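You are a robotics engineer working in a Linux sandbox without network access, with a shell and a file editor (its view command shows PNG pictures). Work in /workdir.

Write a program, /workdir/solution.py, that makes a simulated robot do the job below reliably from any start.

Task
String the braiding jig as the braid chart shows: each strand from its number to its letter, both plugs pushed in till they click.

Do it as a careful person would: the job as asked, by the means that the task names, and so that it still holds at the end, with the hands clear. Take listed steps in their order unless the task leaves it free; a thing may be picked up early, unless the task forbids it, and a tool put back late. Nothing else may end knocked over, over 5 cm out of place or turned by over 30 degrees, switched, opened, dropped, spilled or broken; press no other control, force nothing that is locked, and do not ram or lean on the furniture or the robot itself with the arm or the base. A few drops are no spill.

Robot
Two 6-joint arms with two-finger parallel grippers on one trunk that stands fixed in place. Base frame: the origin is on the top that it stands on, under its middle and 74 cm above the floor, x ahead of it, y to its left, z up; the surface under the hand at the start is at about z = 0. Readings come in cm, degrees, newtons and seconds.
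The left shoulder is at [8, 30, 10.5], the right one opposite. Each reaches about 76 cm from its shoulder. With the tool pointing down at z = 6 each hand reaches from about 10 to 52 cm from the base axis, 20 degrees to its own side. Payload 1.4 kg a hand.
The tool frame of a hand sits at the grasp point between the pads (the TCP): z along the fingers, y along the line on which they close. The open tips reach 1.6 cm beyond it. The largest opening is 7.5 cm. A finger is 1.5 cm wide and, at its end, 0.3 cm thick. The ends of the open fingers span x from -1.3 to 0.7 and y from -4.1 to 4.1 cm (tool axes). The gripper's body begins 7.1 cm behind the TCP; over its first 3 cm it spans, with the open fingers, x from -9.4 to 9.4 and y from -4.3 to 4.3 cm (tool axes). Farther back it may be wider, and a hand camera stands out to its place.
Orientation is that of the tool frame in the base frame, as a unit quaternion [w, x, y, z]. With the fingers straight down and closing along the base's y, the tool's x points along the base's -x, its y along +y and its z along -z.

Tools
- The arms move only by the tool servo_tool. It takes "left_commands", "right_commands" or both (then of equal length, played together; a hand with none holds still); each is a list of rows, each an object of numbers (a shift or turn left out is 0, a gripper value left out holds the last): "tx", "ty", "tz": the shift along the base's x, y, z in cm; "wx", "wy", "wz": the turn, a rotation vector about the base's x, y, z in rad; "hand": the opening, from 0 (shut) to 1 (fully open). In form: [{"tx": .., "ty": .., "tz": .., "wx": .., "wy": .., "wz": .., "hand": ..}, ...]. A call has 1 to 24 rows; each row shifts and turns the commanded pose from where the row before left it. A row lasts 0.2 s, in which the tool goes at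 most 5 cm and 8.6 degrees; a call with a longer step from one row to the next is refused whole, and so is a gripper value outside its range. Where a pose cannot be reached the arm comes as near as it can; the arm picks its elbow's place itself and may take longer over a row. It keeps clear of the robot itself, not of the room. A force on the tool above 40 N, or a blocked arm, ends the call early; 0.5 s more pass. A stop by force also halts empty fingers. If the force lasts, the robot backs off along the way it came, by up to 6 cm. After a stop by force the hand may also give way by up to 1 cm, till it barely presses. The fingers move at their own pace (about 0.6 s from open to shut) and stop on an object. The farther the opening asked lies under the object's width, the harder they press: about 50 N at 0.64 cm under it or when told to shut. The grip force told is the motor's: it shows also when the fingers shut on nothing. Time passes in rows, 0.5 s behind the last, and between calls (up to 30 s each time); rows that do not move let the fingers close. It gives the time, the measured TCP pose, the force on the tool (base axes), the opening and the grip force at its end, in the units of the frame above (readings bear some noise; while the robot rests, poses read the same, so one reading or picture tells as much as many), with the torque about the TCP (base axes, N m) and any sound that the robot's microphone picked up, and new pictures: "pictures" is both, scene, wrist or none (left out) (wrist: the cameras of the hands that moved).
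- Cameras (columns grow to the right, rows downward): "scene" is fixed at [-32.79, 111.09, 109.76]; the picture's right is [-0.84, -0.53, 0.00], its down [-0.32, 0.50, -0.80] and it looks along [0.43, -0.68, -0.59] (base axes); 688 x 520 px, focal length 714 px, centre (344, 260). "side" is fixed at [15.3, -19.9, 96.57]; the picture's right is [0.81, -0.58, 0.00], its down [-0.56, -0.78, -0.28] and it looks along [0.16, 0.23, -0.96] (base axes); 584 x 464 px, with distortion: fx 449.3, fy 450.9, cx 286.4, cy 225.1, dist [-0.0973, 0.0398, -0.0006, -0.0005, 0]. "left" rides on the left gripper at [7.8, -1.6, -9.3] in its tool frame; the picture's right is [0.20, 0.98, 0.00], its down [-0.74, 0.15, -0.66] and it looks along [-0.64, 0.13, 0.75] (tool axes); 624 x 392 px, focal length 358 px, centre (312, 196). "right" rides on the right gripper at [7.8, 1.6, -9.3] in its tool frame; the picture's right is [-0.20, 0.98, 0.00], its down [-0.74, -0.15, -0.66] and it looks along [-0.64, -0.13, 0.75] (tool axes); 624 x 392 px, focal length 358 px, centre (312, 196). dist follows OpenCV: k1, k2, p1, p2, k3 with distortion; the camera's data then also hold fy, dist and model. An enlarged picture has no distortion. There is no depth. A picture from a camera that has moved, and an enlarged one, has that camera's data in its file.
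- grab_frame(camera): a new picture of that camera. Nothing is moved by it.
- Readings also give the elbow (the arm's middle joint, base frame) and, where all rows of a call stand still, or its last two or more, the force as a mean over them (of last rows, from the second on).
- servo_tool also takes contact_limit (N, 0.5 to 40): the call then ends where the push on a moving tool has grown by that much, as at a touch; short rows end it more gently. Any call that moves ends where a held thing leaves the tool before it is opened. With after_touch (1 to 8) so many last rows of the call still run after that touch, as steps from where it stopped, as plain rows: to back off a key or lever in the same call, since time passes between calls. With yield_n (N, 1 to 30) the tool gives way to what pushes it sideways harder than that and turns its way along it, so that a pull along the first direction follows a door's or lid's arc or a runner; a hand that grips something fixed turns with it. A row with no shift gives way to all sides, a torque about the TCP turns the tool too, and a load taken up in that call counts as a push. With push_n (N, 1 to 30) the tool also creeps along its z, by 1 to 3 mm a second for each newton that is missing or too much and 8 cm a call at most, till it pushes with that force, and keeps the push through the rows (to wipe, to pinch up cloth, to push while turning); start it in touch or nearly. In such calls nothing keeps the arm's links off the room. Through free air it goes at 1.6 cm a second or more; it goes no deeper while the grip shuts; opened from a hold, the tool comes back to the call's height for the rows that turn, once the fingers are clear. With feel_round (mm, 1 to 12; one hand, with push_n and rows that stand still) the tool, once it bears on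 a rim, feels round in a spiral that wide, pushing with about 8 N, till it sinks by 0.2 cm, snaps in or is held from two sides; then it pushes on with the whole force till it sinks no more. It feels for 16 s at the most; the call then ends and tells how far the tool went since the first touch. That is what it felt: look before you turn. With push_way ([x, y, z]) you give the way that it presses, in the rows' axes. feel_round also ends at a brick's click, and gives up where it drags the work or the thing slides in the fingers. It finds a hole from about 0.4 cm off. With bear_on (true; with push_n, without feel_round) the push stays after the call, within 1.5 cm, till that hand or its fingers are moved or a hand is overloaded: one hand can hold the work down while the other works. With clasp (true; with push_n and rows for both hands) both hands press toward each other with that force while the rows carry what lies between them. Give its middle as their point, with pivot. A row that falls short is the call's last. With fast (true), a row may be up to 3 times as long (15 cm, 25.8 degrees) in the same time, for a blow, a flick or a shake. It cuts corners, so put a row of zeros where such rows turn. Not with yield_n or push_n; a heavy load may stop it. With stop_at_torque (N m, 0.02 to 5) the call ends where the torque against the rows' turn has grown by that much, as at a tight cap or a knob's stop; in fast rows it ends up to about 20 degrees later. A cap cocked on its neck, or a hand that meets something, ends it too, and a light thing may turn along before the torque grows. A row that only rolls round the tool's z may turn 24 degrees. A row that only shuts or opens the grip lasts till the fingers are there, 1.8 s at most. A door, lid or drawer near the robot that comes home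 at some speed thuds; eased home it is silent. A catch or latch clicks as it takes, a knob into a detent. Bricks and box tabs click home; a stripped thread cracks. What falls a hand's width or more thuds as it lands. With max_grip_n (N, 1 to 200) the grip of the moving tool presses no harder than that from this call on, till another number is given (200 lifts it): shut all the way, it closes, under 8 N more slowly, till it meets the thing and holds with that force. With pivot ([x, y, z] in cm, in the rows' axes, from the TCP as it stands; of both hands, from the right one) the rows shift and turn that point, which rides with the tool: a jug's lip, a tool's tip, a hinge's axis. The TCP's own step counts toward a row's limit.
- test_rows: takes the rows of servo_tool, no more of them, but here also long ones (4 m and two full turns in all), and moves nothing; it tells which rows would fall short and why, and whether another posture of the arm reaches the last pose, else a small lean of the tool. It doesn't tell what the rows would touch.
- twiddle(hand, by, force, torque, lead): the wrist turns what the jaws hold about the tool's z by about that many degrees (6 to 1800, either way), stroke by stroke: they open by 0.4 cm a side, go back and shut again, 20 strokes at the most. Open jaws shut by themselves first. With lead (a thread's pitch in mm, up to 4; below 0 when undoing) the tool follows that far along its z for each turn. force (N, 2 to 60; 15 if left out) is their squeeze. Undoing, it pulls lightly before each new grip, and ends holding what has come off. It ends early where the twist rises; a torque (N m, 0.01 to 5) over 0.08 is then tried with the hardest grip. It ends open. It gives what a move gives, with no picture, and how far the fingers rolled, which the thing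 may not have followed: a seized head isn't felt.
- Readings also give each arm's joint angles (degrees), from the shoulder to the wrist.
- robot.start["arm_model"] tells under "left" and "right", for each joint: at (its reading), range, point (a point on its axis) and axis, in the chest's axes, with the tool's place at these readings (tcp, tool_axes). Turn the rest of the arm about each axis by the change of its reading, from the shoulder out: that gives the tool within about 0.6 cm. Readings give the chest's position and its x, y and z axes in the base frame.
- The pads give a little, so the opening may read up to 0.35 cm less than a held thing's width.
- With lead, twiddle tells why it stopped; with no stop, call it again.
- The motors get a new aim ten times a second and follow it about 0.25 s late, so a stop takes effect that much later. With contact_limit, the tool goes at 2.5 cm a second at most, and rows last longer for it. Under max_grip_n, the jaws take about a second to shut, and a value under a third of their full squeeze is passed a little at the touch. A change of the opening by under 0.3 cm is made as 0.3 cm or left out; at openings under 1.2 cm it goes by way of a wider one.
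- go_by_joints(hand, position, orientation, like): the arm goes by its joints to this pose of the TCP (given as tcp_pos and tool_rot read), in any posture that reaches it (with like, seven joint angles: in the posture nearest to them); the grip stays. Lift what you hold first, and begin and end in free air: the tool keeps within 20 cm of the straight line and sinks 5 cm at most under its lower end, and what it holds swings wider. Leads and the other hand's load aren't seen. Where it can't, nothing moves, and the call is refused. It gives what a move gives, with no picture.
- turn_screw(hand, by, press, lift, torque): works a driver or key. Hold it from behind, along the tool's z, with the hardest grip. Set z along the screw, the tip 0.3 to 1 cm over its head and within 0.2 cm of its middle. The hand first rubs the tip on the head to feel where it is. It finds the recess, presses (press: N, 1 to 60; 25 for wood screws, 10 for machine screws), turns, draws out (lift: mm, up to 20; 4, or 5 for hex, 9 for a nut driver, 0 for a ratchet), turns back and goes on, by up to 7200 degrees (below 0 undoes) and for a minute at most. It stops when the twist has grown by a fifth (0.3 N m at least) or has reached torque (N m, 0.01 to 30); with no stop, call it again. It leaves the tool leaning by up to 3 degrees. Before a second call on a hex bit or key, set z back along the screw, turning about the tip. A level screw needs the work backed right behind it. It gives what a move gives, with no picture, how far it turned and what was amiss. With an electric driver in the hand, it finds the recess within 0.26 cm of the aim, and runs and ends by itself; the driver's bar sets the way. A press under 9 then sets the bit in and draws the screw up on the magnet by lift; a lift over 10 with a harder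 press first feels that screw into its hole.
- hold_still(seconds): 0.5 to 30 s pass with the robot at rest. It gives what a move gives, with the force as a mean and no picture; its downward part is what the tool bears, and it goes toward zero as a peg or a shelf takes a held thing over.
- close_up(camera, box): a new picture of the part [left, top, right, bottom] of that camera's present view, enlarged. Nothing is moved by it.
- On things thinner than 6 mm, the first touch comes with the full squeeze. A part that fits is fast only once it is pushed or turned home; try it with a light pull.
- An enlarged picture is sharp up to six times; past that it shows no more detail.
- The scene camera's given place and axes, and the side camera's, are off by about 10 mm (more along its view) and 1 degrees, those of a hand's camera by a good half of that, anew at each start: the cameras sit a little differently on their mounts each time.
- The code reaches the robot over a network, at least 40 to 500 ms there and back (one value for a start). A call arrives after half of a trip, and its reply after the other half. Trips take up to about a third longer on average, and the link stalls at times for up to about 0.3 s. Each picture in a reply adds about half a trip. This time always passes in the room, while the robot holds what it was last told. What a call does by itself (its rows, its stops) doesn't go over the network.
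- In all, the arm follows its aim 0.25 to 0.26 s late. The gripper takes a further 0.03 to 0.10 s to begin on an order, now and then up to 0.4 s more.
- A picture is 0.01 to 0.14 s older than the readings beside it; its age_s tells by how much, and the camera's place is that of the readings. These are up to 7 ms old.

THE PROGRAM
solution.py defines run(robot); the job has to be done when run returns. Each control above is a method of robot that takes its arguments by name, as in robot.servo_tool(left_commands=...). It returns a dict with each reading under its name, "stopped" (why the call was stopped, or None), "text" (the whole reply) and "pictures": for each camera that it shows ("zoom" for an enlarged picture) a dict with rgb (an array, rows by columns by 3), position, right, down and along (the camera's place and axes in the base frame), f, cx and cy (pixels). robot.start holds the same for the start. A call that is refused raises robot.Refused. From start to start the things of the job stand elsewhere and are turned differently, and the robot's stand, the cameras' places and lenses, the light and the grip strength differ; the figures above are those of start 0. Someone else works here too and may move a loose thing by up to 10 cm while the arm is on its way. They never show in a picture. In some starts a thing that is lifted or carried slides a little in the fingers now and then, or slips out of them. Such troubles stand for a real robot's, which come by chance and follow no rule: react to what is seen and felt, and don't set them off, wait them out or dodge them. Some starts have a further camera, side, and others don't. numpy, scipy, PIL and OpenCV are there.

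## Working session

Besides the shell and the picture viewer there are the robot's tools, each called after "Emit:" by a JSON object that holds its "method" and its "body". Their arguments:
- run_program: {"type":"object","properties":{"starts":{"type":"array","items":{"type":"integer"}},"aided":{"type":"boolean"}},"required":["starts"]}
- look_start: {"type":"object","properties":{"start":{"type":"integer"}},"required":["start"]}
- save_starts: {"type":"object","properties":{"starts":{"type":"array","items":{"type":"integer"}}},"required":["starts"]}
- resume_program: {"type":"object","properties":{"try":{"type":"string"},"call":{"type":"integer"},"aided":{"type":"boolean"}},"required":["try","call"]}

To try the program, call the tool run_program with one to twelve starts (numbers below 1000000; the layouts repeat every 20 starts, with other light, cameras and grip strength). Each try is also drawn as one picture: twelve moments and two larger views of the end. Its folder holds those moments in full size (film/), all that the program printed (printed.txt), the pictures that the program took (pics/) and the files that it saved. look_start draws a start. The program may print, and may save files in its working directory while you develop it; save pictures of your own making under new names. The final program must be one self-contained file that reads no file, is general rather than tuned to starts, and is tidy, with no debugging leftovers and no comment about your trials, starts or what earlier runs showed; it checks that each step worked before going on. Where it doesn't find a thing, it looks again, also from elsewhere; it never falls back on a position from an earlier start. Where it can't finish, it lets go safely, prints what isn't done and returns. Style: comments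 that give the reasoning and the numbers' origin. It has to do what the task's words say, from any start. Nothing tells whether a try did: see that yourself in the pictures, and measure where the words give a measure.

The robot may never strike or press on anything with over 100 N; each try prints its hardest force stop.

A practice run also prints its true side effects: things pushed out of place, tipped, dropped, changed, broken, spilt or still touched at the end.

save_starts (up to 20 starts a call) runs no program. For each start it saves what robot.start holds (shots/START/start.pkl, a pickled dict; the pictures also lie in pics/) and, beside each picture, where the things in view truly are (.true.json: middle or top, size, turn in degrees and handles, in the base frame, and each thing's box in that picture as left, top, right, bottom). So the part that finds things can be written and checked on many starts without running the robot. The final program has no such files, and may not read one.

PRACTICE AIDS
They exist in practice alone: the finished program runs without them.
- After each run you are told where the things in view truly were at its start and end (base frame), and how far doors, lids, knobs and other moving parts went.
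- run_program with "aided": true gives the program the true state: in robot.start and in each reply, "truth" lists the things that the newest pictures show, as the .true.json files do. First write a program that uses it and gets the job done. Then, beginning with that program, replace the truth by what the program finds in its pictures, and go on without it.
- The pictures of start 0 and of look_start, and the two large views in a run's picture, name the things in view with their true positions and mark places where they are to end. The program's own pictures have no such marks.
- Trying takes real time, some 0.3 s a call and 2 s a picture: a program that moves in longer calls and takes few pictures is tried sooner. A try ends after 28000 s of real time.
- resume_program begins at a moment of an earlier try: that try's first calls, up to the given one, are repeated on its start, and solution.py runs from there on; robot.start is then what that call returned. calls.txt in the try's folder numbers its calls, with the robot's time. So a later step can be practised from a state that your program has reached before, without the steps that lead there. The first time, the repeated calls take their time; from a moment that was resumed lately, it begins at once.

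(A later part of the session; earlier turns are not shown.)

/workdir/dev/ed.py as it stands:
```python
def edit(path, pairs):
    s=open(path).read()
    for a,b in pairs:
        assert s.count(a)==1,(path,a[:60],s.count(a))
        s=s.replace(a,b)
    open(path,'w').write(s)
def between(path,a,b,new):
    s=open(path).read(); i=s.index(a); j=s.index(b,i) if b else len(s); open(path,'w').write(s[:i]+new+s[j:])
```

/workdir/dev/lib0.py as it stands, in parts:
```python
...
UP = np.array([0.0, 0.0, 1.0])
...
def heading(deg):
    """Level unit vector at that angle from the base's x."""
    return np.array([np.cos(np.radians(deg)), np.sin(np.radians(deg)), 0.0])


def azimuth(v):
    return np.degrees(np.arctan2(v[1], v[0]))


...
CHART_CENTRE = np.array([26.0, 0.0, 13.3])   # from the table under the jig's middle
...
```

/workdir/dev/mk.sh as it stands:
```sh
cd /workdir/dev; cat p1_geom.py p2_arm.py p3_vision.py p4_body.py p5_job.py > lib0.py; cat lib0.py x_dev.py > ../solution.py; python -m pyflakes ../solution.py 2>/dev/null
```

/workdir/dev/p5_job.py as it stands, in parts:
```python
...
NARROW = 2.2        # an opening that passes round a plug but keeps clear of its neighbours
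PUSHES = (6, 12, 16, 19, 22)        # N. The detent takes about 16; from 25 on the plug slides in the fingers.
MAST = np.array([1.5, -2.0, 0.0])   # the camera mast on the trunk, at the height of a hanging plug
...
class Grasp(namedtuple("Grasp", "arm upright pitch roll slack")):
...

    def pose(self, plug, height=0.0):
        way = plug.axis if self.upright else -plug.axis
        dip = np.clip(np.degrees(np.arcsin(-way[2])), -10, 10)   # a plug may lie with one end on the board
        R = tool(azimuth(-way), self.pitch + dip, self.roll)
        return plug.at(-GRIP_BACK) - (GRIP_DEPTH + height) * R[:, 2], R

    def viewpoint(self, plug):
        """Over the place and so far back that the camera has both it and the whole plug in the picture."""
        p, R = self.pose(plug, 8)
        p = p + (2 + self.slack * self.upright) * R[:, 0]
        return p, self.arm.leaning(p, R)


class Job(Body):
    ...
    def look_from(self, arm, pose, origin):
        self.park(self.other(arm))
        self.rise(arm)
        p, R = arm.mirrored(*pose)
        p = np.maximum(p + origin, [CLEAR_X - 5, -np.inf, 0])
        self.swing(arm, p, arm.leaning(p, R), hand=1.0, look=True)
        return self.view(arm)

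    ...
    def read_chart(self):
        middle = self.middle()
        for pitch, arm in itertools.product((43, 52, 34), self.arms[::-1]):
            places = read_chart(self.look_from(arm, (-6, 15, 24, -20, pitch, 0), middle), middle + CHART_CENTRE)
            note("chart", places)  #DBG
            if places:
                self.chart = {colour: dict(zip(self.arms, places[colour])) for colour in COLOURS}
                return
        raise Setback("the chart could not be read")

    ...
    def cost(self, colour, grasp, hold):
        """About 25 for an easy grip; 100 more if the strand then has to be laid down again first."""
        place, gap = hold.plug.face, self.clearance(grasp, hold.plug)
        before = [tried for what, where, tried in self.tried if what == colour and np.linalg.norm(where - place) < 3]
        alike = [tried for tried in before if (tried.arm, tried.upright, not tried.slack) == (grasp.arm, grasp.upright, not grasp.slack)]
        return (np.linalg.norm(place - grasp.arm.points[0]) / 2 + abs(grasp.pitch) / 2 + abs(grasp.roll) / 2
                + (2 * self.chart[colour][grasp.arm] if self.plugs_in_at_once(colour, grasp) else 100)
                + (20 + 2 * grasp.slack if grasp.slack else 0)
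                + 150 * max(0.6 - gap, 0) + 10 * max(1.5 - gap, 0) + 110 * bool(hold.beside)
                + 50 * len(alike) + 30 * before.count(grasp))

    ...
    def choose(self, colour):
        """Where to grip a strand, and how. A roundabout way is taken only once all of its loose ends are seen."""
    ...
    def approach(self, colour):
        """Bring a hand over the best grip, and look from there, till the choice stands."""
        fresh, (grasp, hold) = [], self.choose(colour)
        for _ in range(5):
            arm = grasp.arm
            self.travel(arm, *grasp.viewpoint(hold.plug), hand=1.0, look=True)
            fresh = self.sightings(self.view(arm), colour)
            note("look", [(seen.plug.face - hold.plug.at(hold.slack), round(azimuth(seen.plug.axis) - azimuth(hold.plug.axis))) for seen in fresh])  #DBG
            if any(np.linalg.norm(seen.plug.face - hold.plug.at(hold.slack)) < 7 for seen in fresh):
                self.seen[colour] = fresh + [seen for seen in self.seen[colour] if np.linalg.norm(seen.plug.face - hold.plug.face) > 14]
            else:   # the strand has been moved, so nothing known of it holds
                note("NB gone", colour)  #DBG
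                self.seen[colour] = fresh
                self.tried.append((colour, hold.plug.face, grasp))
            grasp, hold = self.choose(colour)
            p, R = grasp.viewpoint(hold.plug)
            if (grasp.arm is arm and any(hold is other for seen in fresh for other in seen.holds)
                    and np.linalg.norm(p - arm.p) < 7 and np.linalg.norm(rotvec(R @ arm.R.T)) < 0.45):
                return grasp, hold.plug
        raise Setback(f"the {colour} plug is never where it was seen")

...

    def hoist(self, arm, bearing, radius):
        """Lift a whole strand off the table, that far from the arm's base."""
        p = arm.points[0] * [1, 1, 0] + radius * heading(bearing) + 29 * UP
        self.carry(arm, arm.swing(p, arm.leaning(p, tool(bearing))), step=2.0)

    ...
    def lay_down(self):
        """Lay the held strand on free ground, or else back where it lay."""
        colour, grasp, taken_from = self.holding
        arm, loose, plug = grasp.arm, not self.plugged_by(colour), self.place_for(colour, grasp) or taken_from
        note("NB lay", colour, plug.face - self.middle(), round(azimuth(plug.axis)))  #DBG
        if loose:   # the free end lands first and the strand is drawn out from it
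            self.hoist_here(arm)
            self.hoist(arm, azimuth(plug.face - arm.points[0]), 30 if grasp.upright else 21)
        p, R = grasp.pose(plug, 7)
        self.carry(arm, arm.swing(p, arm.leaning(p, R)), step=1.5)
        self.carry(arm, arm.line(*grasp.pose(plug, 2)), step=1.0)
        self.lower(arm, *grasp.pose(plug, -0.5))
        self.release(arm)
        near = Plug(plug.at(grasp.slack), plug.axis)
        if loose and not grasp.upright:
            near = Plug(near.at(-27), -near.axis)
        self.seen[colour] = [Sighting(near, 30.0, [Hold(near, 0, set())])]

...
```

```bash
cd /workdir/dev; cat p3_vision.py
```

```text
# ---------------------------------------------------------------- colours and plugs

COLOURS = ("orange", "green", "blue", "yellow")

# A plug's body and pin as rings (place along the axis from the front face, radius), cm, measured
# in enlarged pictures.
BODY = np.array([(0.0, 0.54), (-0.11, 0.64), (-2.6, 0.64), (-3.3, 0.3)])
PIN = np.array([(0.0, 0.27), (0.7, 0.27), (0.9, 0.15)])
PLUG_RADIUS = 0.65
PIN_LENGTH = 0.9
SEEN = 0.35   # the share of a plug's outline that must show in its colour: a fit beside it has 0.1, a glossy plug 0.5


def colour_score(rgb, colour):
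    """Above 0 where a pixel has the strand's colour.

    Log ratios of the channels do not change with brightness or shadow. All wood here lies within
    red/green 0.1..0.6 and green/blue 0.2..0.9; each strand lies well outside, in its own direction.
    """
    smooth = cv2.GaussianBlur(rgb.astype(np.float32), (0, 0), 0.7)
    log = np.log(smooth + 6)   # the 6 keeps the grain in near-black pixels from looking coloured
    rg, gb = log[..., 0] - log[..., 1], log[..., 1] - log[..., 2]
    score = {"orange": lambda: np.minimum(rg - 0.75, gb - 0.2),
             "green": lambda: np.minimum(-rg - 0.1, gb - 0.25),
             "blue": lambda: np.minimum(-gb - 0.12, 0.1 - rg),
             "yellow": lambda: np.minimum(gb - np.minimum(1.5 * rg + 0.55, 1.2), np.minimum(rg - 0.05, 0.8 - rg))}[colour]()
    return np.minimum(score, (smooth.max(-1) - 20) / 20)


class Plug:
    """A plug's pose: the middle of its front face and the way its pin points."""

    def __init__(self, face, axis):
        self.face, self.axis = np.asarray(face, float), unit(np.asarray(axis, float))

    def at(self, along):
        return self.face + along * self.axis

    def moved(self, R, t):
        return Plug(R @ self.face + t, R @ self.axis)

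    def frame(self, eye):
        """Columns: the axis, the way across it towards the eye, and the third."""
        side = unit(np.cross(self.axis, eye - self.face))
        return np.column_stack([self.axis, np.cross(side, self.axis), side])


def ring_points(rings, angles):
    return np.array([(s, r * np.cos(a), r * np.sin(a)) for s, r in rings for a in angles])


def plug_edges(view, plug):
    """Where the plug shows edges: points (its own frame), their normals in the picture, and on which
    side its colour lies (1 against the normal, -1 along it, 0 both or neither). The sides come in two
    columns: with the front face in colour, and with it dark or mirroring the table."""
    frame = plug.frame(view.pos)

    def pixels_of(points):
        return view.project(plug.face + points @ frame.T)

    def curve(corners):
        """Points every 0.08 cm along a line through the corners."""
        along = np.r_[0, np.cumsum(np.linalg.norm(np.diff(corners, axis=0), axis=1))]
        points = np.column_stack([np.interp(np.arange(0, along[-1], 0.08), along, c) for c in corners.T])
        tangent = np.gradient(pixels_of(points), axis=0)
        return points, tangent[:, ::-1] * [1, -1] / (np.linalg.norm(tangent, axis=1, keepdims=True) + 1e-9)

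    def silhouette(rings):
        points = ring_points(rings, np.linspace(0, 2 * np.pi, 48, endpoint=False))
        corners = points[cv2.convexHull(pixels_of(points).astype(np.float32), returnPoints=False)[:, 0]]
        return *curve(np.vstack([corners, corners[:1]])), pixels_of(corners).astype(np.float32)

    def within(points, polygon):
        return np.array([cv2.pointPolygonTest(polygon, tuple(p), False) > 0 for p in pixels_of(points)])

    body, body_normals, body_outline = silhouette(BODY)
    pin, pin_normals, pin_outline = silhouette(PIN)
    on_body, free = within(pin, body_outline), body[:, 0] > BODY[-1, 0] + 0.05   # the cord leaves the last ring
    if plug.axis @ (view.pos - plug.face) > 0:   # the front shows: the pin before it, and the chamfer's two rims
        free &= ~within(body, pin_outline)
        inner, outer = (curve(ring_points([ring], np.linspace(-1.2, 1.2, 20))) for ring in BODY[:2])
        forward = np.sign(inner[1] @ np.diff(view.project([plug.face, plug.at(1)]), axis=0)[0])
        parts = [(pin, pin_normals, -1.0 * on_body, 0), (*inner, 0, forward), (*outer, 0, 0),
                 (body[free], body_normals[free], 1, body[free, 0] < BODY[1, 0] - 0.01)]
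    else:
        parts = [(pin[~on_body], pin_normals[~on_body], 0, 0), (body[free], body_normals[free], 1, 1)]
    parts = [(points, normals, np.column_stack([np.zeros(len(points)) + side for side in sides])) for points, normals, *sides in parts]
    return [np.concatenate(column) for column in zip(*parts)]


def edge_offsets(image, pixels, normals, reach, sides=None):
    """How far (px) along each normal the image's clearest edge within reach lies, and its contrast."""
    steps = np.arange(-np.ceil(reach) - 1, np.ceil(reach) + 1.1, 0.5)
    grid = (pixels[:, None] + steps[:, None] * normals[:, None]).astype(np.float32)
    profile = cv2.remap(image, grid[..., 0], grid[..., 1], cv2.INTER_LINEAR, borderMode=cv2.BORDER_REPLICATE)
    change, steps = profile[:, :-4] - profile[:, 4:], steps[2:-2]
    contrast = np.linalg.norm(change, axis=-1) if sides is None else np.maximum(change * sides[:, None], 0)
    best = (contrast * np.exp(-(steps / reach) ** 2)).argmax(1)
    peak = contrast[np.arange(len(best)), best]
    weight = np.maximum(contrast - 0.6 * peak[:, None], 0) * (np.abs(steps - steps[best][:, None]) < 2.1) + 1e-9
    return weight @ steps / weight.sum(1), peak


def fit_plug(view, colour, guess, loose=1.0, slant=0.25, length=9.0):
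    """Fit the plug's edges. Its known size gives the distance, so this needs no table plane.

    loose (cm) and slant (rad) tell how far the guess may be off; only `length` cm behind the front
    face are used. Returns the plug and the share of its coloured outline that was found.
    """
    patch = cv2.GaussianBlur((colour_score(view.rgb, colour) > 0).astype(np.float32), (0, 0), 0.8)
    light = np.sqrt(cv2.GaussianBlur(view.rgb.astype(np.float32), (0, 0), 0.7))
    scale = view.f / np.linalg.norm(guess.face - view.pos)   # pixels a cm
    across = guess.frame(view.pos)[:, 1:]

    def plug_of(x):
        axis = unit(guess.axis + across @ x[3:])
        return Plug(guess.at(-1.3) + x[:3] + 1.3 * axis, axis)

    def pixels_of(x, points):
        plug = plug_of(x)
        return view.project(plug.face + points @ plug.frame(view.pos).T)

    def measure(x, reach, face=None):
        """The edges of the colour patch (face 0: in colour, 1: not), or else those of brightness."""
        points, normals, sides = plug_edges(view, plug_of(x))
        pixels = pixels_of(x, points)
        use = (points[:, 0] > -length) & view.inside(pixels, 3) & (face is None or sides[:, face] != 0)
        if use.sum() < 15:
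            raise LookupError
        offsets, contrast = edge_offsets(light if face is None else patch, pixels[use], normals[use],
                                         reach, None if face is None else sides[use, face])
        return points[use], normals[use], pixels[use] + offsets[:, None] * normals[use], np.minimum(contrast / 0.4, 1)

    def refine(x, reaches, face=None):
        for reach in np.maximum(scale * np.array(reaches), 2):
            points, normals, edges, weight = measure(x, reach, face)
            x = least_squares(lambda x: np.r_[weight * ((pixels_of(x, points) - edges) * normals).sum(1) / (0.4 * reach),
                                              x[:3] / loose, x[3:] / slant], x, loss="cauchy", max_nfev=6).x
        return x

    def share(x):
        return max(measure(x, max(0.1 * scale, 2), face)[3].mean() for face in (0, 1))

    # The colour patch cannot be mistaken, so it leads from afar. But gloss and shade eat into it, so
    # the last rounds go by sharp changes of brightness, from several starts; the best covered wins.
    try:
        rough = [refine(np.zeros(5), (0.7, 0.4, 0.25, 0.12), face) for face in (0, 1)]
        starts = [np.zeros(5), *rough, *(np.r_[x[:3], 0, 0] for x in rough)]
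        fits = [refine(x, (0.15, 0.1, 0.06, 0.04, 0.03)) for x in starts]
        scores = [measure(x, max(0.015 * scale, 0.8))[3].mean() + 0.5 * share(x) - 0.3 * np.linalg.norm(x[3:]) for x in fits]
        DEBUG["fits"] = [(round(score, 2), round(share(x), 2), x) for score, x in zip(scores, fits)]  #DBG
        best = fits[np.argmax(scores)]
        return plug_of(best), share(best)
    except LookupError:   # the plug is out of the picture
        return guess, 0.0


def strand_pixels(view, colour, floor):
    """A colour's patch in a picture: its pixels, where they lie and how thick the strand is there (radius, cm).

    floor(pixels) gives the points where a plug's axis seen there would lie (NaN where none can).
    """
    patch = cv2.morphologyEx((colour_score(view.rgb, colour) > 0).astype(np.uint8), cv2.MORPH_CLOSE, np.ones((3, 3)))
    pixels = np.nonzero(patch)
    points = floor(np.column_stack(pixels[::-1]))
    inward = cv2.distanceTransform(np.pad(patch, 1), cv2.DIST_L2, 5)[1:-1, 1:-1]   # padded: the border is an edge too
    radius = inward[pixels] * ((points - view.pos) @ view.R[:, 2]) / view.f
    return pixels, points, radius


def find_plugs(view, colour, floor):
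    """The plugs of a colour in a picture."""
    pixels, points, radius = strand_pixels(view, colour, floor)
    thick = np.zeros(view.rgb.shape[:2], np.uint8)
    thick[pixels] = radius > 0.42   # between the cord's 0.22 and the plug's 0.65
    count, labels = cv2.connectedComponents(cv2.dilate(thick, np.ones((3, 3))))
    found = []
    for i in range(1, count):
        core = points[(labels[pixels] == i) & (radius > 0.42)]
        if len(core) < 12:
            continue
        middle = core.mean(0)
        # The cord tells the plug's line and its rear end: it leaves the body straight.
        offsets = (points - middle) * [1, 1, 0]
        distance = np.linalg.norm(offsets, axis=1)
        near = offsets[(distance > 2.6) & (distance < 4.2)]
        line = np.linalg.svd(offsets[distance < 2.4], full_matrices=False)[2][0]
        cord = [np.sum(near @ way > 0.85 * np.linalg.norm(near, axis=1)) for way in (line, -line)]
        axis = -line if cord[0] > cord[1] else line
        if max(cord) >= 5 and view.inside(view.project([middle - 3 * axis, middle + 2.2 * axis])).all():
            plug, share = fit_plug(view, colour, Plug(middle + 1.35 * axis, axis), loose=0.5, slant=0.15)
            # From afar its size tells the distance only within a tenth; what it lies on tells it better.
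            lying = floor(view.project([plug.at(-1.35)]))[0]
            level = unit(plug.axis * [1, 1, 0])
            if share > SEEN and level @ axis > 0.9 and np.isfinite(lying[2]):   # a half hidden plug fits askew
                axis = unit(level + np.clip(plug.axis[2], -0.25, 0.25) * UP)   # from afar its slope is unsure
                found.append(Plug((plug.at(-1.35) if plug.at(-1.35)[2] > lying[2] + 2 else lying) + 1.35 * axis, axis))
    return found


def cord_at(points, place, way):
    """The point of a cord next to a place and its direction there (about `way`), or None if it does not pass."""
    for reach in (2.2, 1.4):
        near = points[np.linalg.norm((points - place)[:, :2], axis=1) < reach]
        if len(near) < 15:
            return None
        middle = near.mean(0)
        line = np.linalg.svd((near - middle) * [1, 1, 0], full_matrices=False)[2][0]
        way = line * np.sign(line @ way)
        place = middle + way * ((place - middle) @ way)
    return place, way


def coverage(view, colour, plug, reach=0.0):
    """The share of a plug's body that shows in its colour, for each shift across the view up to `reach` cm."""
    along, across = np.meshgrid(np.arange(-2.6 - reach, reach, 0.1), np.arange(-0.6 - reach, 0.6 + reach, 0.1))
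    grid = plug.face + along[..., None] * plug.axis + across[..., None] * plug.frame(view.pos)[:, 2]
    return ndimage.uniform_filter(1.0 * (colour_score(view.sample(view.rgb, grid), colour) > 0), (12, 26), mode="constant"), grid


def centred(view, colour, plug):
    """The plug, shifted across the view onto the thickest part of its colour nearby."""
    share, grid = coverage(view, colour, plug, 2.0)
    shifts = (grid - plug.at(-1.3)).reshape(-1, 3)
    return Plug(plug.face + shifts[np.argmax(share.ravel() - 0.1 * np.linalg.norm(shifts, axis=1))], plug.axis)


def colours_beside(view, plug):
    """The colours that show where the fingers would close on a plug."""
    along, across = np.meshgrid(np.arange(-3, -0.3, 0.1), np.arange(-1.5, 1.5, 0.1))
    grid = plug.face + along[..., None] * plug.axis + across[..., None] * unit(np.cross(UP, plug.axis))
    patch = view.sample(view.rgb, grid)
    # Eroded, because a strand's blurred edge can pass for another colour.
    return {colour for colour in COLOURS if ndimage.binary_erosion(colour_score(patch, colour) > 0, np.ones((3, 3))).sum() > 8}


DEBUG = {}  #DBG

# ---------------------------------------------------------------- the jig

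# A rail's frame: origin amid its four sockets on the inner face, x towards 1 or A, z up, y as the
# base's. The figures (cm) were triangulated from close views of the rails.
SOCKET_X = np.array([6.0, 2.0, -2.0, -6.0])
RAIL_TOP = 1.51          # over the sockets
ARROW_Y = 0.72           # an arrow mark's centroid, from the inner face
GLYPHS = {1: [(-0.09, 1.30), (-0.03, 1.32), (0.0, 1.25), (-0.01, 1.23)],     # centroids of 1..4 and
          -1: [(-0.04, 1.26), (0.02, 1.22), (0.02, 1.17), (0.03, 1.22)]}     # A..D, from their arrows
SOCKET_Z = 3.3           # over the table


class Rail:
    """Pose of the number rail (side 1) or the letter rail (side -1)."""

    def __init__(self, side, origin, R=np.eye(3)):
        self.side, self.origin, self.R = side, np.asarray(origin, float), R

    def socket(self, k):
        return self.origin + SOCKET_X[k] * self.R[:, 0]

    @property
    def inward(self):
        """The way a plug is pushed."""
        return self.side * self.R[:, 1]

    def marks(self):
        """The four arrows, then the four glyphs, in the rail's frame."""
        glyphs = np.array(GLYPHS[self.side])
        x = np.r_[SOCKET_X, SOCKET_X + glyphs[:, 0]]
        y = self.side * (ARROW_Y + np.r_[np.zeros(4), glyphs[:, 1]])
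        return np.column_stack([x, y, np.full(8, RAIL_TOP)])


def dark_marks(view, rail, slack):
    """Small dark spots on the rail's top plane: centroids (rail frame) and areas (cm2)."""
    res = 20   # pixels a cm
    x, y = np.meshgrid(np.arange(-9 - slack, 9 + slack, 1 / res),
                       rail.side * 1.5 + np.arange(-3 - slack, 3 + slack, 1 / res), indexing="ij")
    grid = np.stack([x, y, np.full_like(x, RAIL_TOP)], -1)
    world = grid @ rail.R.T + rail.origin
    grey = cv2.GaussianBlur(view.sample(view.rgb, world)[..., :2].astype(np.float32).sum(-1), (0, 0), 0.7) + 2
    # Closing over 0.95 cm wipes out the print and leaves the wood with its shadows.
    dark = 1 - grey / cv2.morphologyEx(grey, cv2.MORPH_CLOSE, cv2.getStructuringElement(cv2.MORPH_ELLIPSE, (19, 19)))
    inside = view.inside(view.project(world), 2)
    count, labels, stats, _ = cv2.connectedComponentsWithStats((dark > 0.4).astype(np.uint8))
    centres, areas = [], []
    for i in range(1, count):
        left, top, w, h, size = stats[i]
        box = np.s_[top - 4:top + h + 4, left - 4:left + w + 4]
        if size < 15 or max(w, h) > 3 * res or min(left, top) < 4 or not inside[box].all():
            continue
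        spot = labels[box] == i
        depth = np.percentile(dark[box][spot], 80)
        weight = np.clip(2 * dark[box] / depth - 0.5, 0, 1) * ndimage.binary_dilation(spot, iterations=2)
        if depth > 0.5:
            centres.append(np.tensordot(weight, grid[box]) / weight.sum())
            areas.append(weight.sum() / res ** 2)
    return np.array(centres).reshape(-1, 3), np.array(areas)


def find_rail(view, guess, slack):
    """The rail's pose from its marks, or None; the guess may be off by slack (cm).

    The marks repeat every 4 cm, so with a slack over half of that all four arrows must show. With
    a slack under 1 cm the guess keeps its turn, and two arrows are enough.
    """
    centres, areas = dark_marks(view, guess, slack)
    seen = centres[:, 0] + 1j * centres[:, 1]
    marks = guess.marks()
    model = marks[:, 0] + 1j * marks[:, 1]
    is_arrow, is_glyph = (areas > 0.1) & (areas < 0.42), (areas > 0.5) & (areas < 1.7)
    wrong_kind = ~np.vstack([np.tile(is_arrow, (4, 1)), np.tile(is_glyph, (4, 1))])
    best = None
    for i, j in itertools.permutations(np.flatnonzero(is_arrow), 2):
        for a, b in itertools.combinations(range(4), 2):
            zoom = (seen[i] - seen[j]) / (model[a] - model[b])
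            shift = (seen[i] + seen[j] - model[a] - model[b]) / 2
            if abs(zoom - 1) > min(0.1 * slack + 0.03, 0.35) or abs(shift.real) > slack or abs(shift.imag) > 1.5 * slack:
                continue
            distance = np.abs((seen[i] + zoom * (model - model[a]))[:, None] - seen) + 9 * wrong_kind
            hit = distance.min(1) < 0.35
            score = hit.sum() - distance.min(1)[hit].sum() / 2
            enough = slack < 1 or hit[4:].any() and (hit.sum() >= 4 if slack <= 2 else hit[:4].all() and hit.sum() >= 7)
            if enough and (best is None or score > best[0]):
                best = score, marks[hit], centres[distance.argmin(1)[hit]]
    if best is None:
        return None
    points, pixels = best[1], view.project(best[2] @ guess.R.T + guess.origin)

    def rail_of(x):
        return Rail(guess.side, guess.origin + x[:3], rot(x[3:]) @ guess.R)

    def misses(x):
        rail = rail_of(x)
        return view.project(points @ rail.R.T + rail.origin) - pixels

    # Clean marks fit to about 0.1 px; one that a finger or a cord cuts into is dropped.
    turn, fewest = (0.004, 3) if slack < 1 else (0.05, 5)
    while True:
        x = least_squares(lambda x: np.r_[misses(x).ravel() / 0.1, x[:3] / 3, x[3:] / turn], np.zeros(6), method="lm").x
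        miss = np.linalg.norm(misses(x), axis=1)
        if miss.max() < 0.4:
            DEBUG.update(marks=len(points), miss=miss.max())  #DBG
            return rail_of(x)
        if len(points) <= fewest:
            return None
        points, pixels = np.delete(points, miss.argmax(), 0), np.delete(pixels, miss.argmax(), 0)


# ---------------------------------------------------------------- the hand's camera

def fingertips(width):
    """The two fingertips' front corners, as they show to the hand's camera (tool frame)."""
    return np.array([[0.62, y * (width / 2 + 0.15), 1.6] for y in (-1, 1)])


def camera_shift(view, arm):
    """How far the camera truly sits from its given place (camera axes), from the open fingertips."""
    tips = fingertips(arm.width) @ arm.R.T + arm.p
    red = view.rgb[..., 0].copy()
    for colour in COLOURS:   # a dark strand behind a finger must not pass for a part of it
        red[cv2.dilate((colour_score(view.rgb, colour) > 0).astype(np.uint8), np.ones((3, 3))) > 0] = 200
    red = cv2.GaussianBlur(red.astype(np.float32), (0, 0), 0.8)
    pixels = []
    for u, v in view.project(tips).astype(int):
        if not view.inside(np.array([u, v]), 70):
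            return None
        window = red[v - 70:v + 90, u - 70:u + 70]
        dark = window < (np.percentile(window, 4) + np.median(window[:60])) / 2
        count, labels = cv2.connectedComponents(dark.astype(np.uint8), connectivity=4)
        if not dark[-20:].any():
            return None
        rows, columns = np.nonzero(labels == 1 + np.bincount(labels[-20:].ravel(), minlength=count)[1:].argmax())
        end = rows <= rows.min() + 5
        pixels.append((columns[end].mean() + u - 70, rows[end].mean() + v - 73))
    fit = least_squares(lambda x: (view.project(tips - view.R @ x) - pixels).ravel(), np.zeros(3))
    return fit.x if np.abs(fit.fun).max() < 1.5 and np.linalg.norm(fit.x) < 2.2 else None


# ---------------------------------------------------------------- the chart and the heap

CHART_CENTRE = np.array([26.0, 0.0, 13.3])   # from the table under the jig's middle
CHART_UP = np.array([0.58, 0.0, 0.81])       # it leans back by 36 degrees


def read_chart(view, centre):
    """{colour: (number's place, letter's place)}, each 0..3, or None if the picture does not tell.

    Each strand is a straight line of its colour from the numbers (left, 1 on top) to the letters (A on top).
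    """
    across, up = np.meshgrid(np.arange(-15, 15, 0.1), np.arange(-13, 13, 0.1))
    face = view.sample(view.rgb, centre + across[..., None] * [0, 1, 0] + up[..., None] * CHART_UP)
    ends = []
    for colour in COLOURS:
        mask = cv2.morphologyEx((colour_score(face, colour) > 0).astype(np.uint8), cv2.MORPH_OPEN, np.ones((2, 2))) > 0
        points = np.column_stack([across[mask], up[mask]])
        if len(points) < 200:
            return None
        dx, dy, x, y = cv2.fitLine(points.astype(np.float32), cv2.DIST_L1, 0, 0.01, 0.01).ravel()
        points = points[np.abs((points - [x, y]) @ [-dy, dx]) < 1.8]
        right, left = np.percentile(points[:, 0], [1, 99])
        ends.append([points[np.abs(points[:, 0] - end) < 0.6].mean(0) for end in (left, right)])
    places = []
    for column in np.swapaxes(ends, 0, 1):
        order = np.argsort(-column[:, 1])
        steps = np.diff(column[order], axis=0)
        # Four ends in an even column; else a line is hidden or cut off, or something else was taken for it.
        if np.abs(steps - steps.mean(0)).max() > 1.2 or steps[:, 1].mean() > -2.5:
            return None
        places.append(np.argsort(order).tolist())
    return dict(zip(COLOURS, zip(*places)))


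def crossings(views):
    """The pairs (upper, lower) of strands that cross: the upper one shows between two pieces of the lower."""
    votes, gap = np.zeros((len(COLOURS),) * 2), np.ones((23, 23))   # px: twice a near cord's width
    for view in views:
        rows, columns = np.indices(view.rgb.shape[:2])
        near = np.linalg.norm(view.on_plane(np.dstack([columns, rows]), 0) - view.pos, axis=-1) < 35
        masks = [ndimage.binary_opening((colour_score(view.rgb, colour) > 0) & near, np.ones((2, 2))) for colour in COLOURS]
        for lower, mask in enumerate(masks):
            _, labels, stats, _ = cv2.connectedComponentsWithStats(mask.astype(np.uint8))
            pieces = np.where(stats[labels, cv2.CC_STAT_AREA] >= 40, labels, 0).astype(np.float32)
            between = cv2.dilate(pieces, gap) > cv2.erode(np.where(pieces > 0, pieces, np.float32(1e6)), gap)
            votes[:, lower] += [np.count_nonzero(between & upper) for upper in masks]
    return [(COLOURS[upper], COLOURS[lower]) for upper, lower in np.argwhere(votes > votes.T + 40)]
```

```bash
cd /workdir/dev; cp p5_job.py old/p5_job_run020.py; cat > e12.py <<'EOF'
from ed import *
edit('p5_job.py', [
('''        for pitch, arm in itertools.product((43, 52, 34), self.arms[::-1]):
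            places = read_chart(self.look_from(arm, (-6, 15, 24, -20, pitch, 0), middle), middle + CHART_CENTRE)
''','''        # Seen from 30 degrees to one side, the chart's lines show between the open fingers.
        for (view, pitch), arm in itertools.product(((-30, 43), (-30, 50), (-22, 43), (-30, 36)), self.arms[::-1]):
            places = read_chart(self.look_from(arm, (-6, 15, 24, view, pitch, 0), middle), middle + CHART_CENTRE)
'''),
('110 * bool(hold.beside)','200 * bool(hold.beside)'),
('''    def hoist(self, arm, bearing, radius):
        """Lift a whole strand off the table, that far from the arm's base."""
        p = arm.points[0] * [1, 1, 0] + radius * heading(bearing) + 29 * UP
''','''    def hoist(self, arm, bearing, radius, height=29):
        """Hold a strand that far from the arm's base; at 29 cm all of it is off the table."""
        p = arm.points[0] * [1, 1, 0] + radius * heading(bearing) + height * UP
'''),
('''            self.hoist(arm, azimuth(plug.face - arm.points[0]), 30 if grasp.upright else 21)
''','''            for height in (29, 20):
                self.hoist(arm, azimuth(plug.face - arm.points[0]), 36 if grasp.upright else 24, height)
'''),
('''            grasp, hold = self.choose(colour)
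            p, R = grasp.viewpoint(hold.plug)
''','''            given_up = colour, hold.plug.face, grasp
            grasp, hold = self.choose(colour)
            if grasp.kind != given_up[2].kind:   # the two hands' cameras disagree by up to 3 cm: no going to and fro
                self.tried.append(given_up)
            p, R = grasp.viewpoint(hold.plug)
'''),
('''    def pose(self, plug, height=0.0):
''','''    @property
    def kind(self):
        return self.arm, self.upright, not self.slack

    def pose(self, plug, height=0.0):
'''),
('''if (tried.arm, tried.upright, not tried.slack) == (grasp.arm, grasp.upright, not grasp.slack)]''','''if tried.kind == grasp.kind]'''),
('PUSHES = (6, 12, 16, 19, 22)        # N. The detent takes about 16; from 25 on the plug slides in the fingers.',
 'PUSHES = (6, 12, 16, 19, 22)        # N. The detent takes about 16; from 25 on the plug slides in the fingers.'),
])
EOF
python e12.py; sh mk.sh; cat st.py; cat n.sh; cat lg.py
```

```text
# st.py RUN [width] [max lines] : digest of notes
import sys,glob,re
W=int(sys.argv[2]) if len(sys.argv)>2 else 150; M=int(sys.argv[3]) if len(sys.argv)>3 else 10
for d in sorted(glob.glob(f'/workdir/runs/{int(sys.argv[1]):03d}_start*')):
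    N=open(d+'/notes.txt').read().split('\n'); print('##',d.split('/')[-1],open(d+'/printed.txt').read().strip().split('\n')[-1][:150])
    F=[re.search(r'push (\S+)',l)[1] for l in N if l.endswith(' snap') and 'push' in l]; print('   snaps at',' '.join(F))
    out=[];seen=set()
    for l in N:
        if 'stops so far' in l or 'hardest press' in l: continue
        if any(w in l for w in ('SETBACK','>>','push -1 ','chart None','order','NB ')):
            key=re.sub(r'[-\d\. ]+','',l)[:60]
            if key not in seen or 'SETBACK' in l: out.append(l[:W])
            seen.add(key)
    for l in out[:M]: print('  ',l)
    if len(out)>M: print('   ...',len(out)-M,'more')
# n.sh RUN START a b [width] : notes between two call numbers
awk -v a=$3 -v b=$4 '{i=substr($1,2)+0; if(i>=a&&i<=b)print}' /workdir/runs/$(printf %03d $1)_start$2/notes.txt | grep -v ' err ' | grep -v '\] test ' | sed 's/(\[/[/g; s/\])/]/g; s/  */ /g' | cut -c1-${5:-170}
import pickle,glob,json
import numpy as np
np.set_printoptions(precision=2,suppress=True,linewidth=170)
def load(run,start=None):
    d=sorted(glob.glob(f'/workdir/runs/{run:03d}_start{start if start is not None else "*"}'))[0]
    return pickle.load(open(d+'/log.pkl','rb'))
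def shot(i): return pickle.load(open(f'/workdir/shots/{i}/start.pkl','rb'))
def truth(i):
    T={}
    for f in glob.glob(f'/workdir/shots/{i}/pics/*.true.json'):
        for t in json.load(open(f))['things']: T[(t['name'],tuple(t['centre']))]=t
    return list(T.values())
OFFS={0:(0,0),1:(0,-5),12:(-10,0),15:(-5,5),19:(-5,-5),**{i:(0,5) for i in (2,3,5,6)},**{i:(-5,0) for i in (4,11,17,18)},**{i:(0,-5) for i in (7,8,9,10,13,14,16)}}
def jig(i): return 38+OFFS[i%20][0],OFFS[i%20][1]
```

```bash
ls /workdir/runs | tail -8; ls /workdir/runs/020_start8
```

```text
019_start3
019_start8
020_start12
020_start14
020_start18
020_start3
020_start5
020_start8
calls.txt
film
film.png
log.pkl
notes.txt
pics
printed.txt
solution.py
```

Emit:
{"method": "run_program", "body": {"starts": [21,22,24,26,27,29], "aided": false}}

```text
start 21: the program ran to its end; ended at 529 s after 253 calls; force stops 0; side effects: none; picture: runs/021_start21/film.png
truly, at the start (base frame, cm): orange strand middle [33.8, 15.3, 0.4]; orange cord plug middle [21.3, 13.8, 0.7], turned -85.0 degrees; orange cord plug middle [46.4, 15.8, 0.7], turned -85.0 degrees; green strand middle [37.3, -29.9, 0.4]; green cord plug middle [25.0, -32.5, 0.7], turned -74.0 degrees; green cord plug middle [49.5, -26.8, 0.7], turned -78.0 degrees; blue strand middle [29.8, 22.2, 0.4]; blue cord plug middle [17.3, 23.8, 0.7], turned -100.0 degrees; blue cord plug middle [42.1, 19.5, 0.7], turned -100.0 degrees; yellow strand middle [36.1, -30.4, 0.5]; yellow cord plug middle [25.5, -23.5, 0.7], turned -121.0 degrees; yellow cord plug middle [47.2, -36.3, 0.7], turned -121.0 degrees; round bead middle [37.5, 38.5, 0.9], turned -73.0 degrees; hex bead middle [30.5, 38.5, 0.8], turned -5.0 degrees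; brass stopper middle [37.5, 45.5, 0.8], turned 90.0 degrees; hex bead middle [44.5, 45.5, 0.8], turned -39.0 degrees
truly, at the end (base frame, cm): orange strand middle [40.8, -5.1, 2.5]; orange cord plug middle [43.5, 5.3, 3.3], turned 180.0 degrees; orange cord plug middle [35.5, -14.4, 3.3], turned 180.0 degrees; green strand middle [43.6, -4.0, 2.6]; green cord plug middle [43.5, -14.4, 3.3], turned 0.0 degrees; green cord plug middle [39.5, 5.4, 3.3], turned 1.0 degrees; blue strand middle [35.5, -5.0, 2.3]; blue cord plug middle [35.5, 5.3, 3.3], turned -179.0 degrees; blue cord plug middle [31.5, -14.4, 3.3], turned 179.0 degrees; yellow strand middle [37.0, -3.8, 2.5]; yellow cord plug middle [39.5, -14.4, 3.3], turned 0.0 degrees; yellow cord plug middle [31.5, 5.4, 3.3], turned 0.0 degrees; hex bead middle [30.5, 38.5, 0.8], turned -5.0 degrees; round bead middle [37.5, 38.5, 0.9], turned -73.0 degrees; round bead middle [30.5, 45.5, 0.9], turned 29.0 degrees; brass stopper middle [37.5, 45.5, 0.8], turned 90.0 degrees
All eight plugs have clicked into the sockets that the chart shows.
seated 8 {'blue': 2, 'yellow': 2, 'orange': 2, 'green': 2}

start 22: the program ran to its end; ended at 478 s after 260 calls; force stops 0; side effects: none; picture: runs/021_start22/film.png
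truly, at the start (base frame, cm): orange strand middle [28.9, 27.2, 0.4]; orange cord plug middle [16.3, 26.1, 0.7], turned -87.0 degrees; orange cord plug middle [41.5, 27.3, 0.7], turned -87.0 degrees; green strand middle [24.1, -20.6, 0.4]; green cord plug middle [12.8, -15.2, 0.7], turned -113.0 degrees; green cord plug middle [35.9, -25.1, 0.7], turned -113.0 degrees; blue strand middle [25.5, 20.7, 0.4]; blue cord plug middle [13.1, 18.5, 0.7], turned -82.0 degrees; blue cord plug middle [38.1, 21.9, 0.7], turned -82.0 degrees; yellow strand middle [38.3, -18.0, 0.4]; yellow cord plug middle [26.5, -13.7, 0.7], turned -107.0 degrees; yellow cord plug middle [50.5, -21.2, 0.7], turned -107.0 degrees; round bead middle [37.5, 48.5, 0.9], turned -73.0 degrees; hex bead middle [30.5, 48.5, 0.8], turned -5.0 degrees; brass stopper middle [37.5, 55.5, 0.8], turned 90.0 degrees; hex bead middle [44.5, 55.5, 0.8], turned -39.0 degrees
truly, at the end (base frame, cm): orange strand middle [40.9, 4.9, 2.4]; orange cord plug middle [43.5, 15.4, 3.3], turned -180.0 degrees; orange cord plug middle [35.5, -4.3, 3.2], turned 178.0 degrees; green strand middle [43.6, 6.0, 2.5]; green cord plug middle [43.5, -4.4, 3.3], turned -1.0 degrees; green cord plug middle [39.5, 15.4, 3.2], turned 2.0 degrees; blue strand middle [35.5, 5.0, 2.3]; blue cord plug middle [35.5, 15.4, 3.3], turned -179.0 degrees; blue cord plug middle [31.5, -4.4, 3.3], turned 179.0 degrees; yellow strand middle [36.9, 6.2, 2.4]; yellow cord plug middle [39.5, -4.4, 3.3], turned 1.0 degrees; yellow cord plug middle [31.5, 15.4, 3.3], turned 0.0 degrees; hex bead middle [30.5, 48.5, 0.8], turned -5.0 degrees; round bead middle [37.5, 48.5, 0.9], turned -73.0 degrees; round bead middle [30.5, 55.5, 0.9],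 turned 29.0 degrees; brass stopper middle [37.5, 55.5, 0.8], turned 90.0 degrees
All eight plugs have clicked into the sockets that the chart shows.
seated 8 {'blue': 2, 'yellow': 2, 'orange': 2, 'green': 2}

start 24: the program ran to its end; ended at 470 s after 251 calls; force stops 0; side effects: none; picture: runs/021_start24/film.png
truly, at the start (base frame, cm): orange strand middle [33.1, 17.5, 0.4]; orange cord plug middle [20.8, 20.2, 0.7], turned -105.0 degrees; orange cord plug middle [45.2, 13.9, 0.6], turned -105.0 degrees; green strand middle [39.6, -27.8, 0.4]; green cord plug middle [27.1, -29.0, 0.7], turned -82.0 degrees; green cord plug middle [52.0, -25.4, 0.7], turned -82.0 degrees; blue strand middle [28.7, 21.5, 0.4]; blue cord plug middle [17.7, 15.5, 0.7], turned -64.0 degrees; blue cord plug middle [40.3, 26.5, 0.7], turned -64.0 degrees; yellow strand middle [31.7, -20.6, 0.4]; yellow cord plug middle [19.2, -19.5, 0.7], turned -92.0 degrees; yellow cord plug middle [44.3, -20.5, 0.7], turned -92.0 degrees; round bead middle [32.5, 43.5, 0.9], turned -73.0 degrees; hex bead middle [39.5, 50.5, 0.8], turned -39.0 degrees; braid chart middle [58.6, 3.6, 13.3], turned -90.0 degrees; bead leaflet middle [58.9, 61.5, 13.3], turned -90.0 degrees
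truly, at the end (base frame, cm): orange strand middle [35.8, -0.2, 2.3]; orange cord plug middle [38.5, 10.4, 3.3], turned 180.0 degrees; orange cord plug middle [30.5, -9.4, 3.3], turned 179.0 degrees; green strand middle [38.6, 1.0, 2.6]; green cord plug middle [38.5, -9.4, 3.3], turned 0.0 degrees; green cord plug middle [34.5, 10.4, 3.3], turned 0.0 degrees; blue strand middle [30.6, 0.0, 2.3]; blue cord plug middle [30.5, 10.4, 3.3], turned -180.0 degrees; blue cord plug middle [26.5, -9.4, 3.3], turned 179.0 degrees; yellow strand middle [31.9, 1.2, 2.6]; yellow cord plug middle [34.5, -9.3, 3.3], turned 1.0 degrees; yellow cord plug middle [26.5, 10.4, 3.2], turned 0.0 degrees; braid chart middle [58.6, 3.6, 13.3], turned -90.0 degrees; bead leaflet middle [58.9, 61.5, 13.3], turned -90.0 degrees
All eight plugs have clicked into the sockets that the chart shows.
seated 8 {'orange': 2, 'blue': 2, 'yellow': 2, 'green': 2}

start 26: the program ran to its end; ended at 677 s after 386 calls; force stops 0; side effects: none; picture: runs/021_start26/film.png
truly, at the start (base frame, cm): orange strand middle [31.0, 24.6, 0.4]; orange cord plug middle [18.5, 26.1, 0.7], turned -99.0 degrees; orange cord plug middle [43.3, 22.1, 0.7], turned -99.0 degrees; green strand middle [24.9, -19.6, 0.4]; green cord plug middle [13.0, -15.8, 0.7], turned -105.0 degrees; green cord plug middle [37.2, -22.4, 0.7], turned -105.0 degrees; blue strand middle [27.1, 33.3, 0.4]; blue cord plug middle [15.1, 37.1, 0.7], turned -110.0 degrees; blue cord plug middle [38.7, 28.4, 0.7], turned -110.0 degrees; yellow strand middle [37.0, -12.7, 0.4]; yellow cord plug middle [24.7, -10.4, 0.7], turned -98.0 degrees; yellow cord plug middle [49.6, -13.9, 0.7], turned -98.0 degrees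; round bead middle [37.5, 48.5, 0.9], turned -73.0 degrees; hex bead middle [30.5, 48.5, 0.8], turned -5.0 degrees; brass stopper middle [37.5, 55.5, 0.8], turned 90.0 degrees; hex bead middle [44.5, 55.5, 0.8], turned -39.0 degrees
truly, at the end (base frame, cm): orange strand middle [40.8, 4.8, 2.6]; orange cord plug middle [43.5, 15.3, 3.3], turned -179.0 degrees; orange cord plug middle [35.5, -4.4, 3.3], turned 180.0 degrees; green strand middle [43.7, 6.0, 2.5]; green cord plug middle [43.5, -4.3, 3.3], turned 0.0 degrees; green cord plug middle [39.5, 15.4, 3.2], turned 0.0 degrees; blue strand middle [35.7, 5.0, 2.8]; blue cord plug middle [35.6, 15.3, 3.3], turned -178.0 degrees; blue cord plug middle [31.5, -4.4, 3.3], turned 180.0 degrees; yellow strand middle [37.1, 6.2, 2.6]; yellow cord plug middle [39.5, -4.4, 3.3], turned 1.0 degrees; yellow cord plug middle [31.5, 15.3, 3.2], turned -1.0 degrees; hex bead middle [30.5, 48.5, 0.8], turned -5.0 degrees; round bead middle [37.5, 48.5, 0.9], turned -73.0 degrees; round bead middle [30.5, 55.5, 0.9], turned 29.0 degrees; brass stopper middle [37.5, 55.5, 0.8], turned 90.0 degrees
All eight plugs have clicked into the sockets that the chart shows.
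seated 8 {'blue': 4, 'yellow': 2, 'orange': 3, 'green': 2}

start 27: the program ran to its end; ended at 496 s after 243 calls; force stops 0; side effects: none; picture: runs/021_start27/film.png
truly, at the start (base frame, cm): orange strand middle [27.2, 12.5, 0.4]; orange cord plug middle [14.7, 13.2, 0.7], turned -96.0 degrees; orange cord plug middle [39.7, 10.7, 0.7], turned -96.0 degrees; green strand middle [35.2, -33.3, 0.4]; green cord plug middle [23.0, -30.3, 0.7], turned -101.0 degrees; green cord plug middle [47.6, -35.3, 0.7], turned -101.0 degrees; blue strand middle [36.7, 17.1, 0.4]; blue cord plug middle [24.1, 16.0, 0.7], turned -88.0 degrees; blue cord plug middle [49.2, 17.1, 0.7], turned -88.0 degrees; yellow strand middle [28.8, -20.2, 0.4]; yellow cord plug middle [16.2, -20.0, 0.7], turned -88.0 degrees; yellow cord plug middle [41.3, -19.2, 0.7], turned -88.0 degrees; round bead middle [37.5, 38.5, 0.9], turned -73.0 degrees; hex bead middle [30.5, 38.5, 0.8], turned -5.0 degrees; brass stopper middle [37.5, 45.5, 0.8], turned 90.0 degrees; hex bead middle [44.5, 45.5, 0.8], turned -39.0 degrees
truly, at the end (base frame, cm): orange strand middle [40.8, -5.2, 2.4]; orange cord plug middle [43.5, 5.3, 3.3], turned 180.0 degrees; orange cord plug middle [35.5, -14.4, 3.2], turned 180.0 degrees; green strand middle [43.6, -4.0, 2.6]; green cord plug middle [43.5, -14.4, 3.3], turned -1.0 degrees; green cord plug middle [39.5, 5.4, 3.3], turned 1.0 degrees; blue strand middle [35.5, -5.0, 2.2]; blue cord plug middle [35.5, 5.3, 3.3], turned 180.0 degrees; blue cord plug middle [31.5, -14.3, 3.2], turned 179.0 degrees; yellow strand middle [36.9, -3.8, 2.4]; yellow cord plug middle [39.5, -14.3, 3.3], turned 0.0 degrees; yellow cord plug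 middle [31.5, 5.3, 3.2], turned 1.0 degrees; hex bead middle [30.5, 38.5, 0.8], turned -5.0 degrees; round bead middle [37.5, 38.5, 0.9], turned -73.0 degrees; round bead middle [30.5, 45.5, 0.9], turned 29.0 degrees; brass stopper middle [37.5, 45.5, 0.8], turned 90.0 degrees
All eight plugs have clicked into the sockets that the chart shows.
seated 8 {'blue': 2, 'yellow': 2, 'orange': 2, 'green': 2}

start 29: the program ran to its end; ended at 565 s after 306 calls; force stops 0; side effects: none; picture: runs/021_start29/film.png
truly, at the start (base frame, cm): orange strand middle [28.2, 15.0, 0.4]; orange cord plug middle [15.8, 13.1, 0.7], turned -84.0 degrees; orange cord plug middle [40.8, 15.7, 0.7], turned -84.0 degrees; green strand middle [42.3, -30.6, 0.4]; green cord plug middle [29.7, -31.0, 0.7], turned -86.0 degrees; green cord plug middle [54.8, -29.1, 0.7], turned -86.0 degrees; blue strand middle [29.2, 22.8, 0.4]; blue cord plug middle [17.9, 17.4, 0.7], turned -67.0 degrees; blue cord plug middle [41.0, 27.2, 0.7], turned -67.0 degrees; yellow strand middle [29.9, -25.8, 0.4]; yellow cord plug middle [17.3, -24.9, 0.7], turned -92.0 degrees; yellow cord plug middle [42.5, -25.5, 0.7], turned -92.0 degrees; round bead middle [37.5, 38.5, 0.9], turned -73.0 degrees; hex bead middle [30.5, 38.5, 0.8], turned -5.0 degrees; brass stopper middle [37.5, 45.5, 0.8], turned 90.0 degrees; hex bead middle [44.5, 45.5, 0.8], turned -39.0 degrees
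truly, at the end (base frame, cm): orange strand middle [41.0, -5.1, 2.5]; orange cord plug middle [43.5, 5.4, 3.3], turned -179.0 degrees; orange cord plug middle [35.5, -14.4, 3.3], turned 179.0 degrees; green strand middle [42.1, -3.7, 2.4]; green cord plug middle [43.5, -14.4, 3.3], turned 0.0 degrees; green cord plug middle [39.4, 5.3, 3.3], turned -3.0 degrees; blue strand middle [35.5, -5.0, 2.3]; blue cord plug middle [35.5, 5.4, 3.3], turned -180.0 degrees; blue cord plug middle [31.5, -14.4, 3.3], turned 179.0 degrees; yellow strand middle [36.9, -3.9, 2.4]; yellow cord plug middle [39.5, -14.4, 3.3], turned 0.0 degrees; yellow cord plug middle [31.5, 5.4, 3.3], turned 0.0 degrees; hex bead middle [30.5, 38.5, 0.8], turned -5.0 degrees; round bead middle [37.5, 38.5, 0.9], turned -73.0 degrees; round bead middle [30.5, 45.5, 0.9], turned 29.0 degrees; brass stopper middle [37.5, 45.5, 0.8], turned 90.0 degrees
All eight plugs have clicked into the sockets that the chart shows.
seated 8 {'blue': 2, 'yellow': 2, 'orange': 2, 'green': 3}
```

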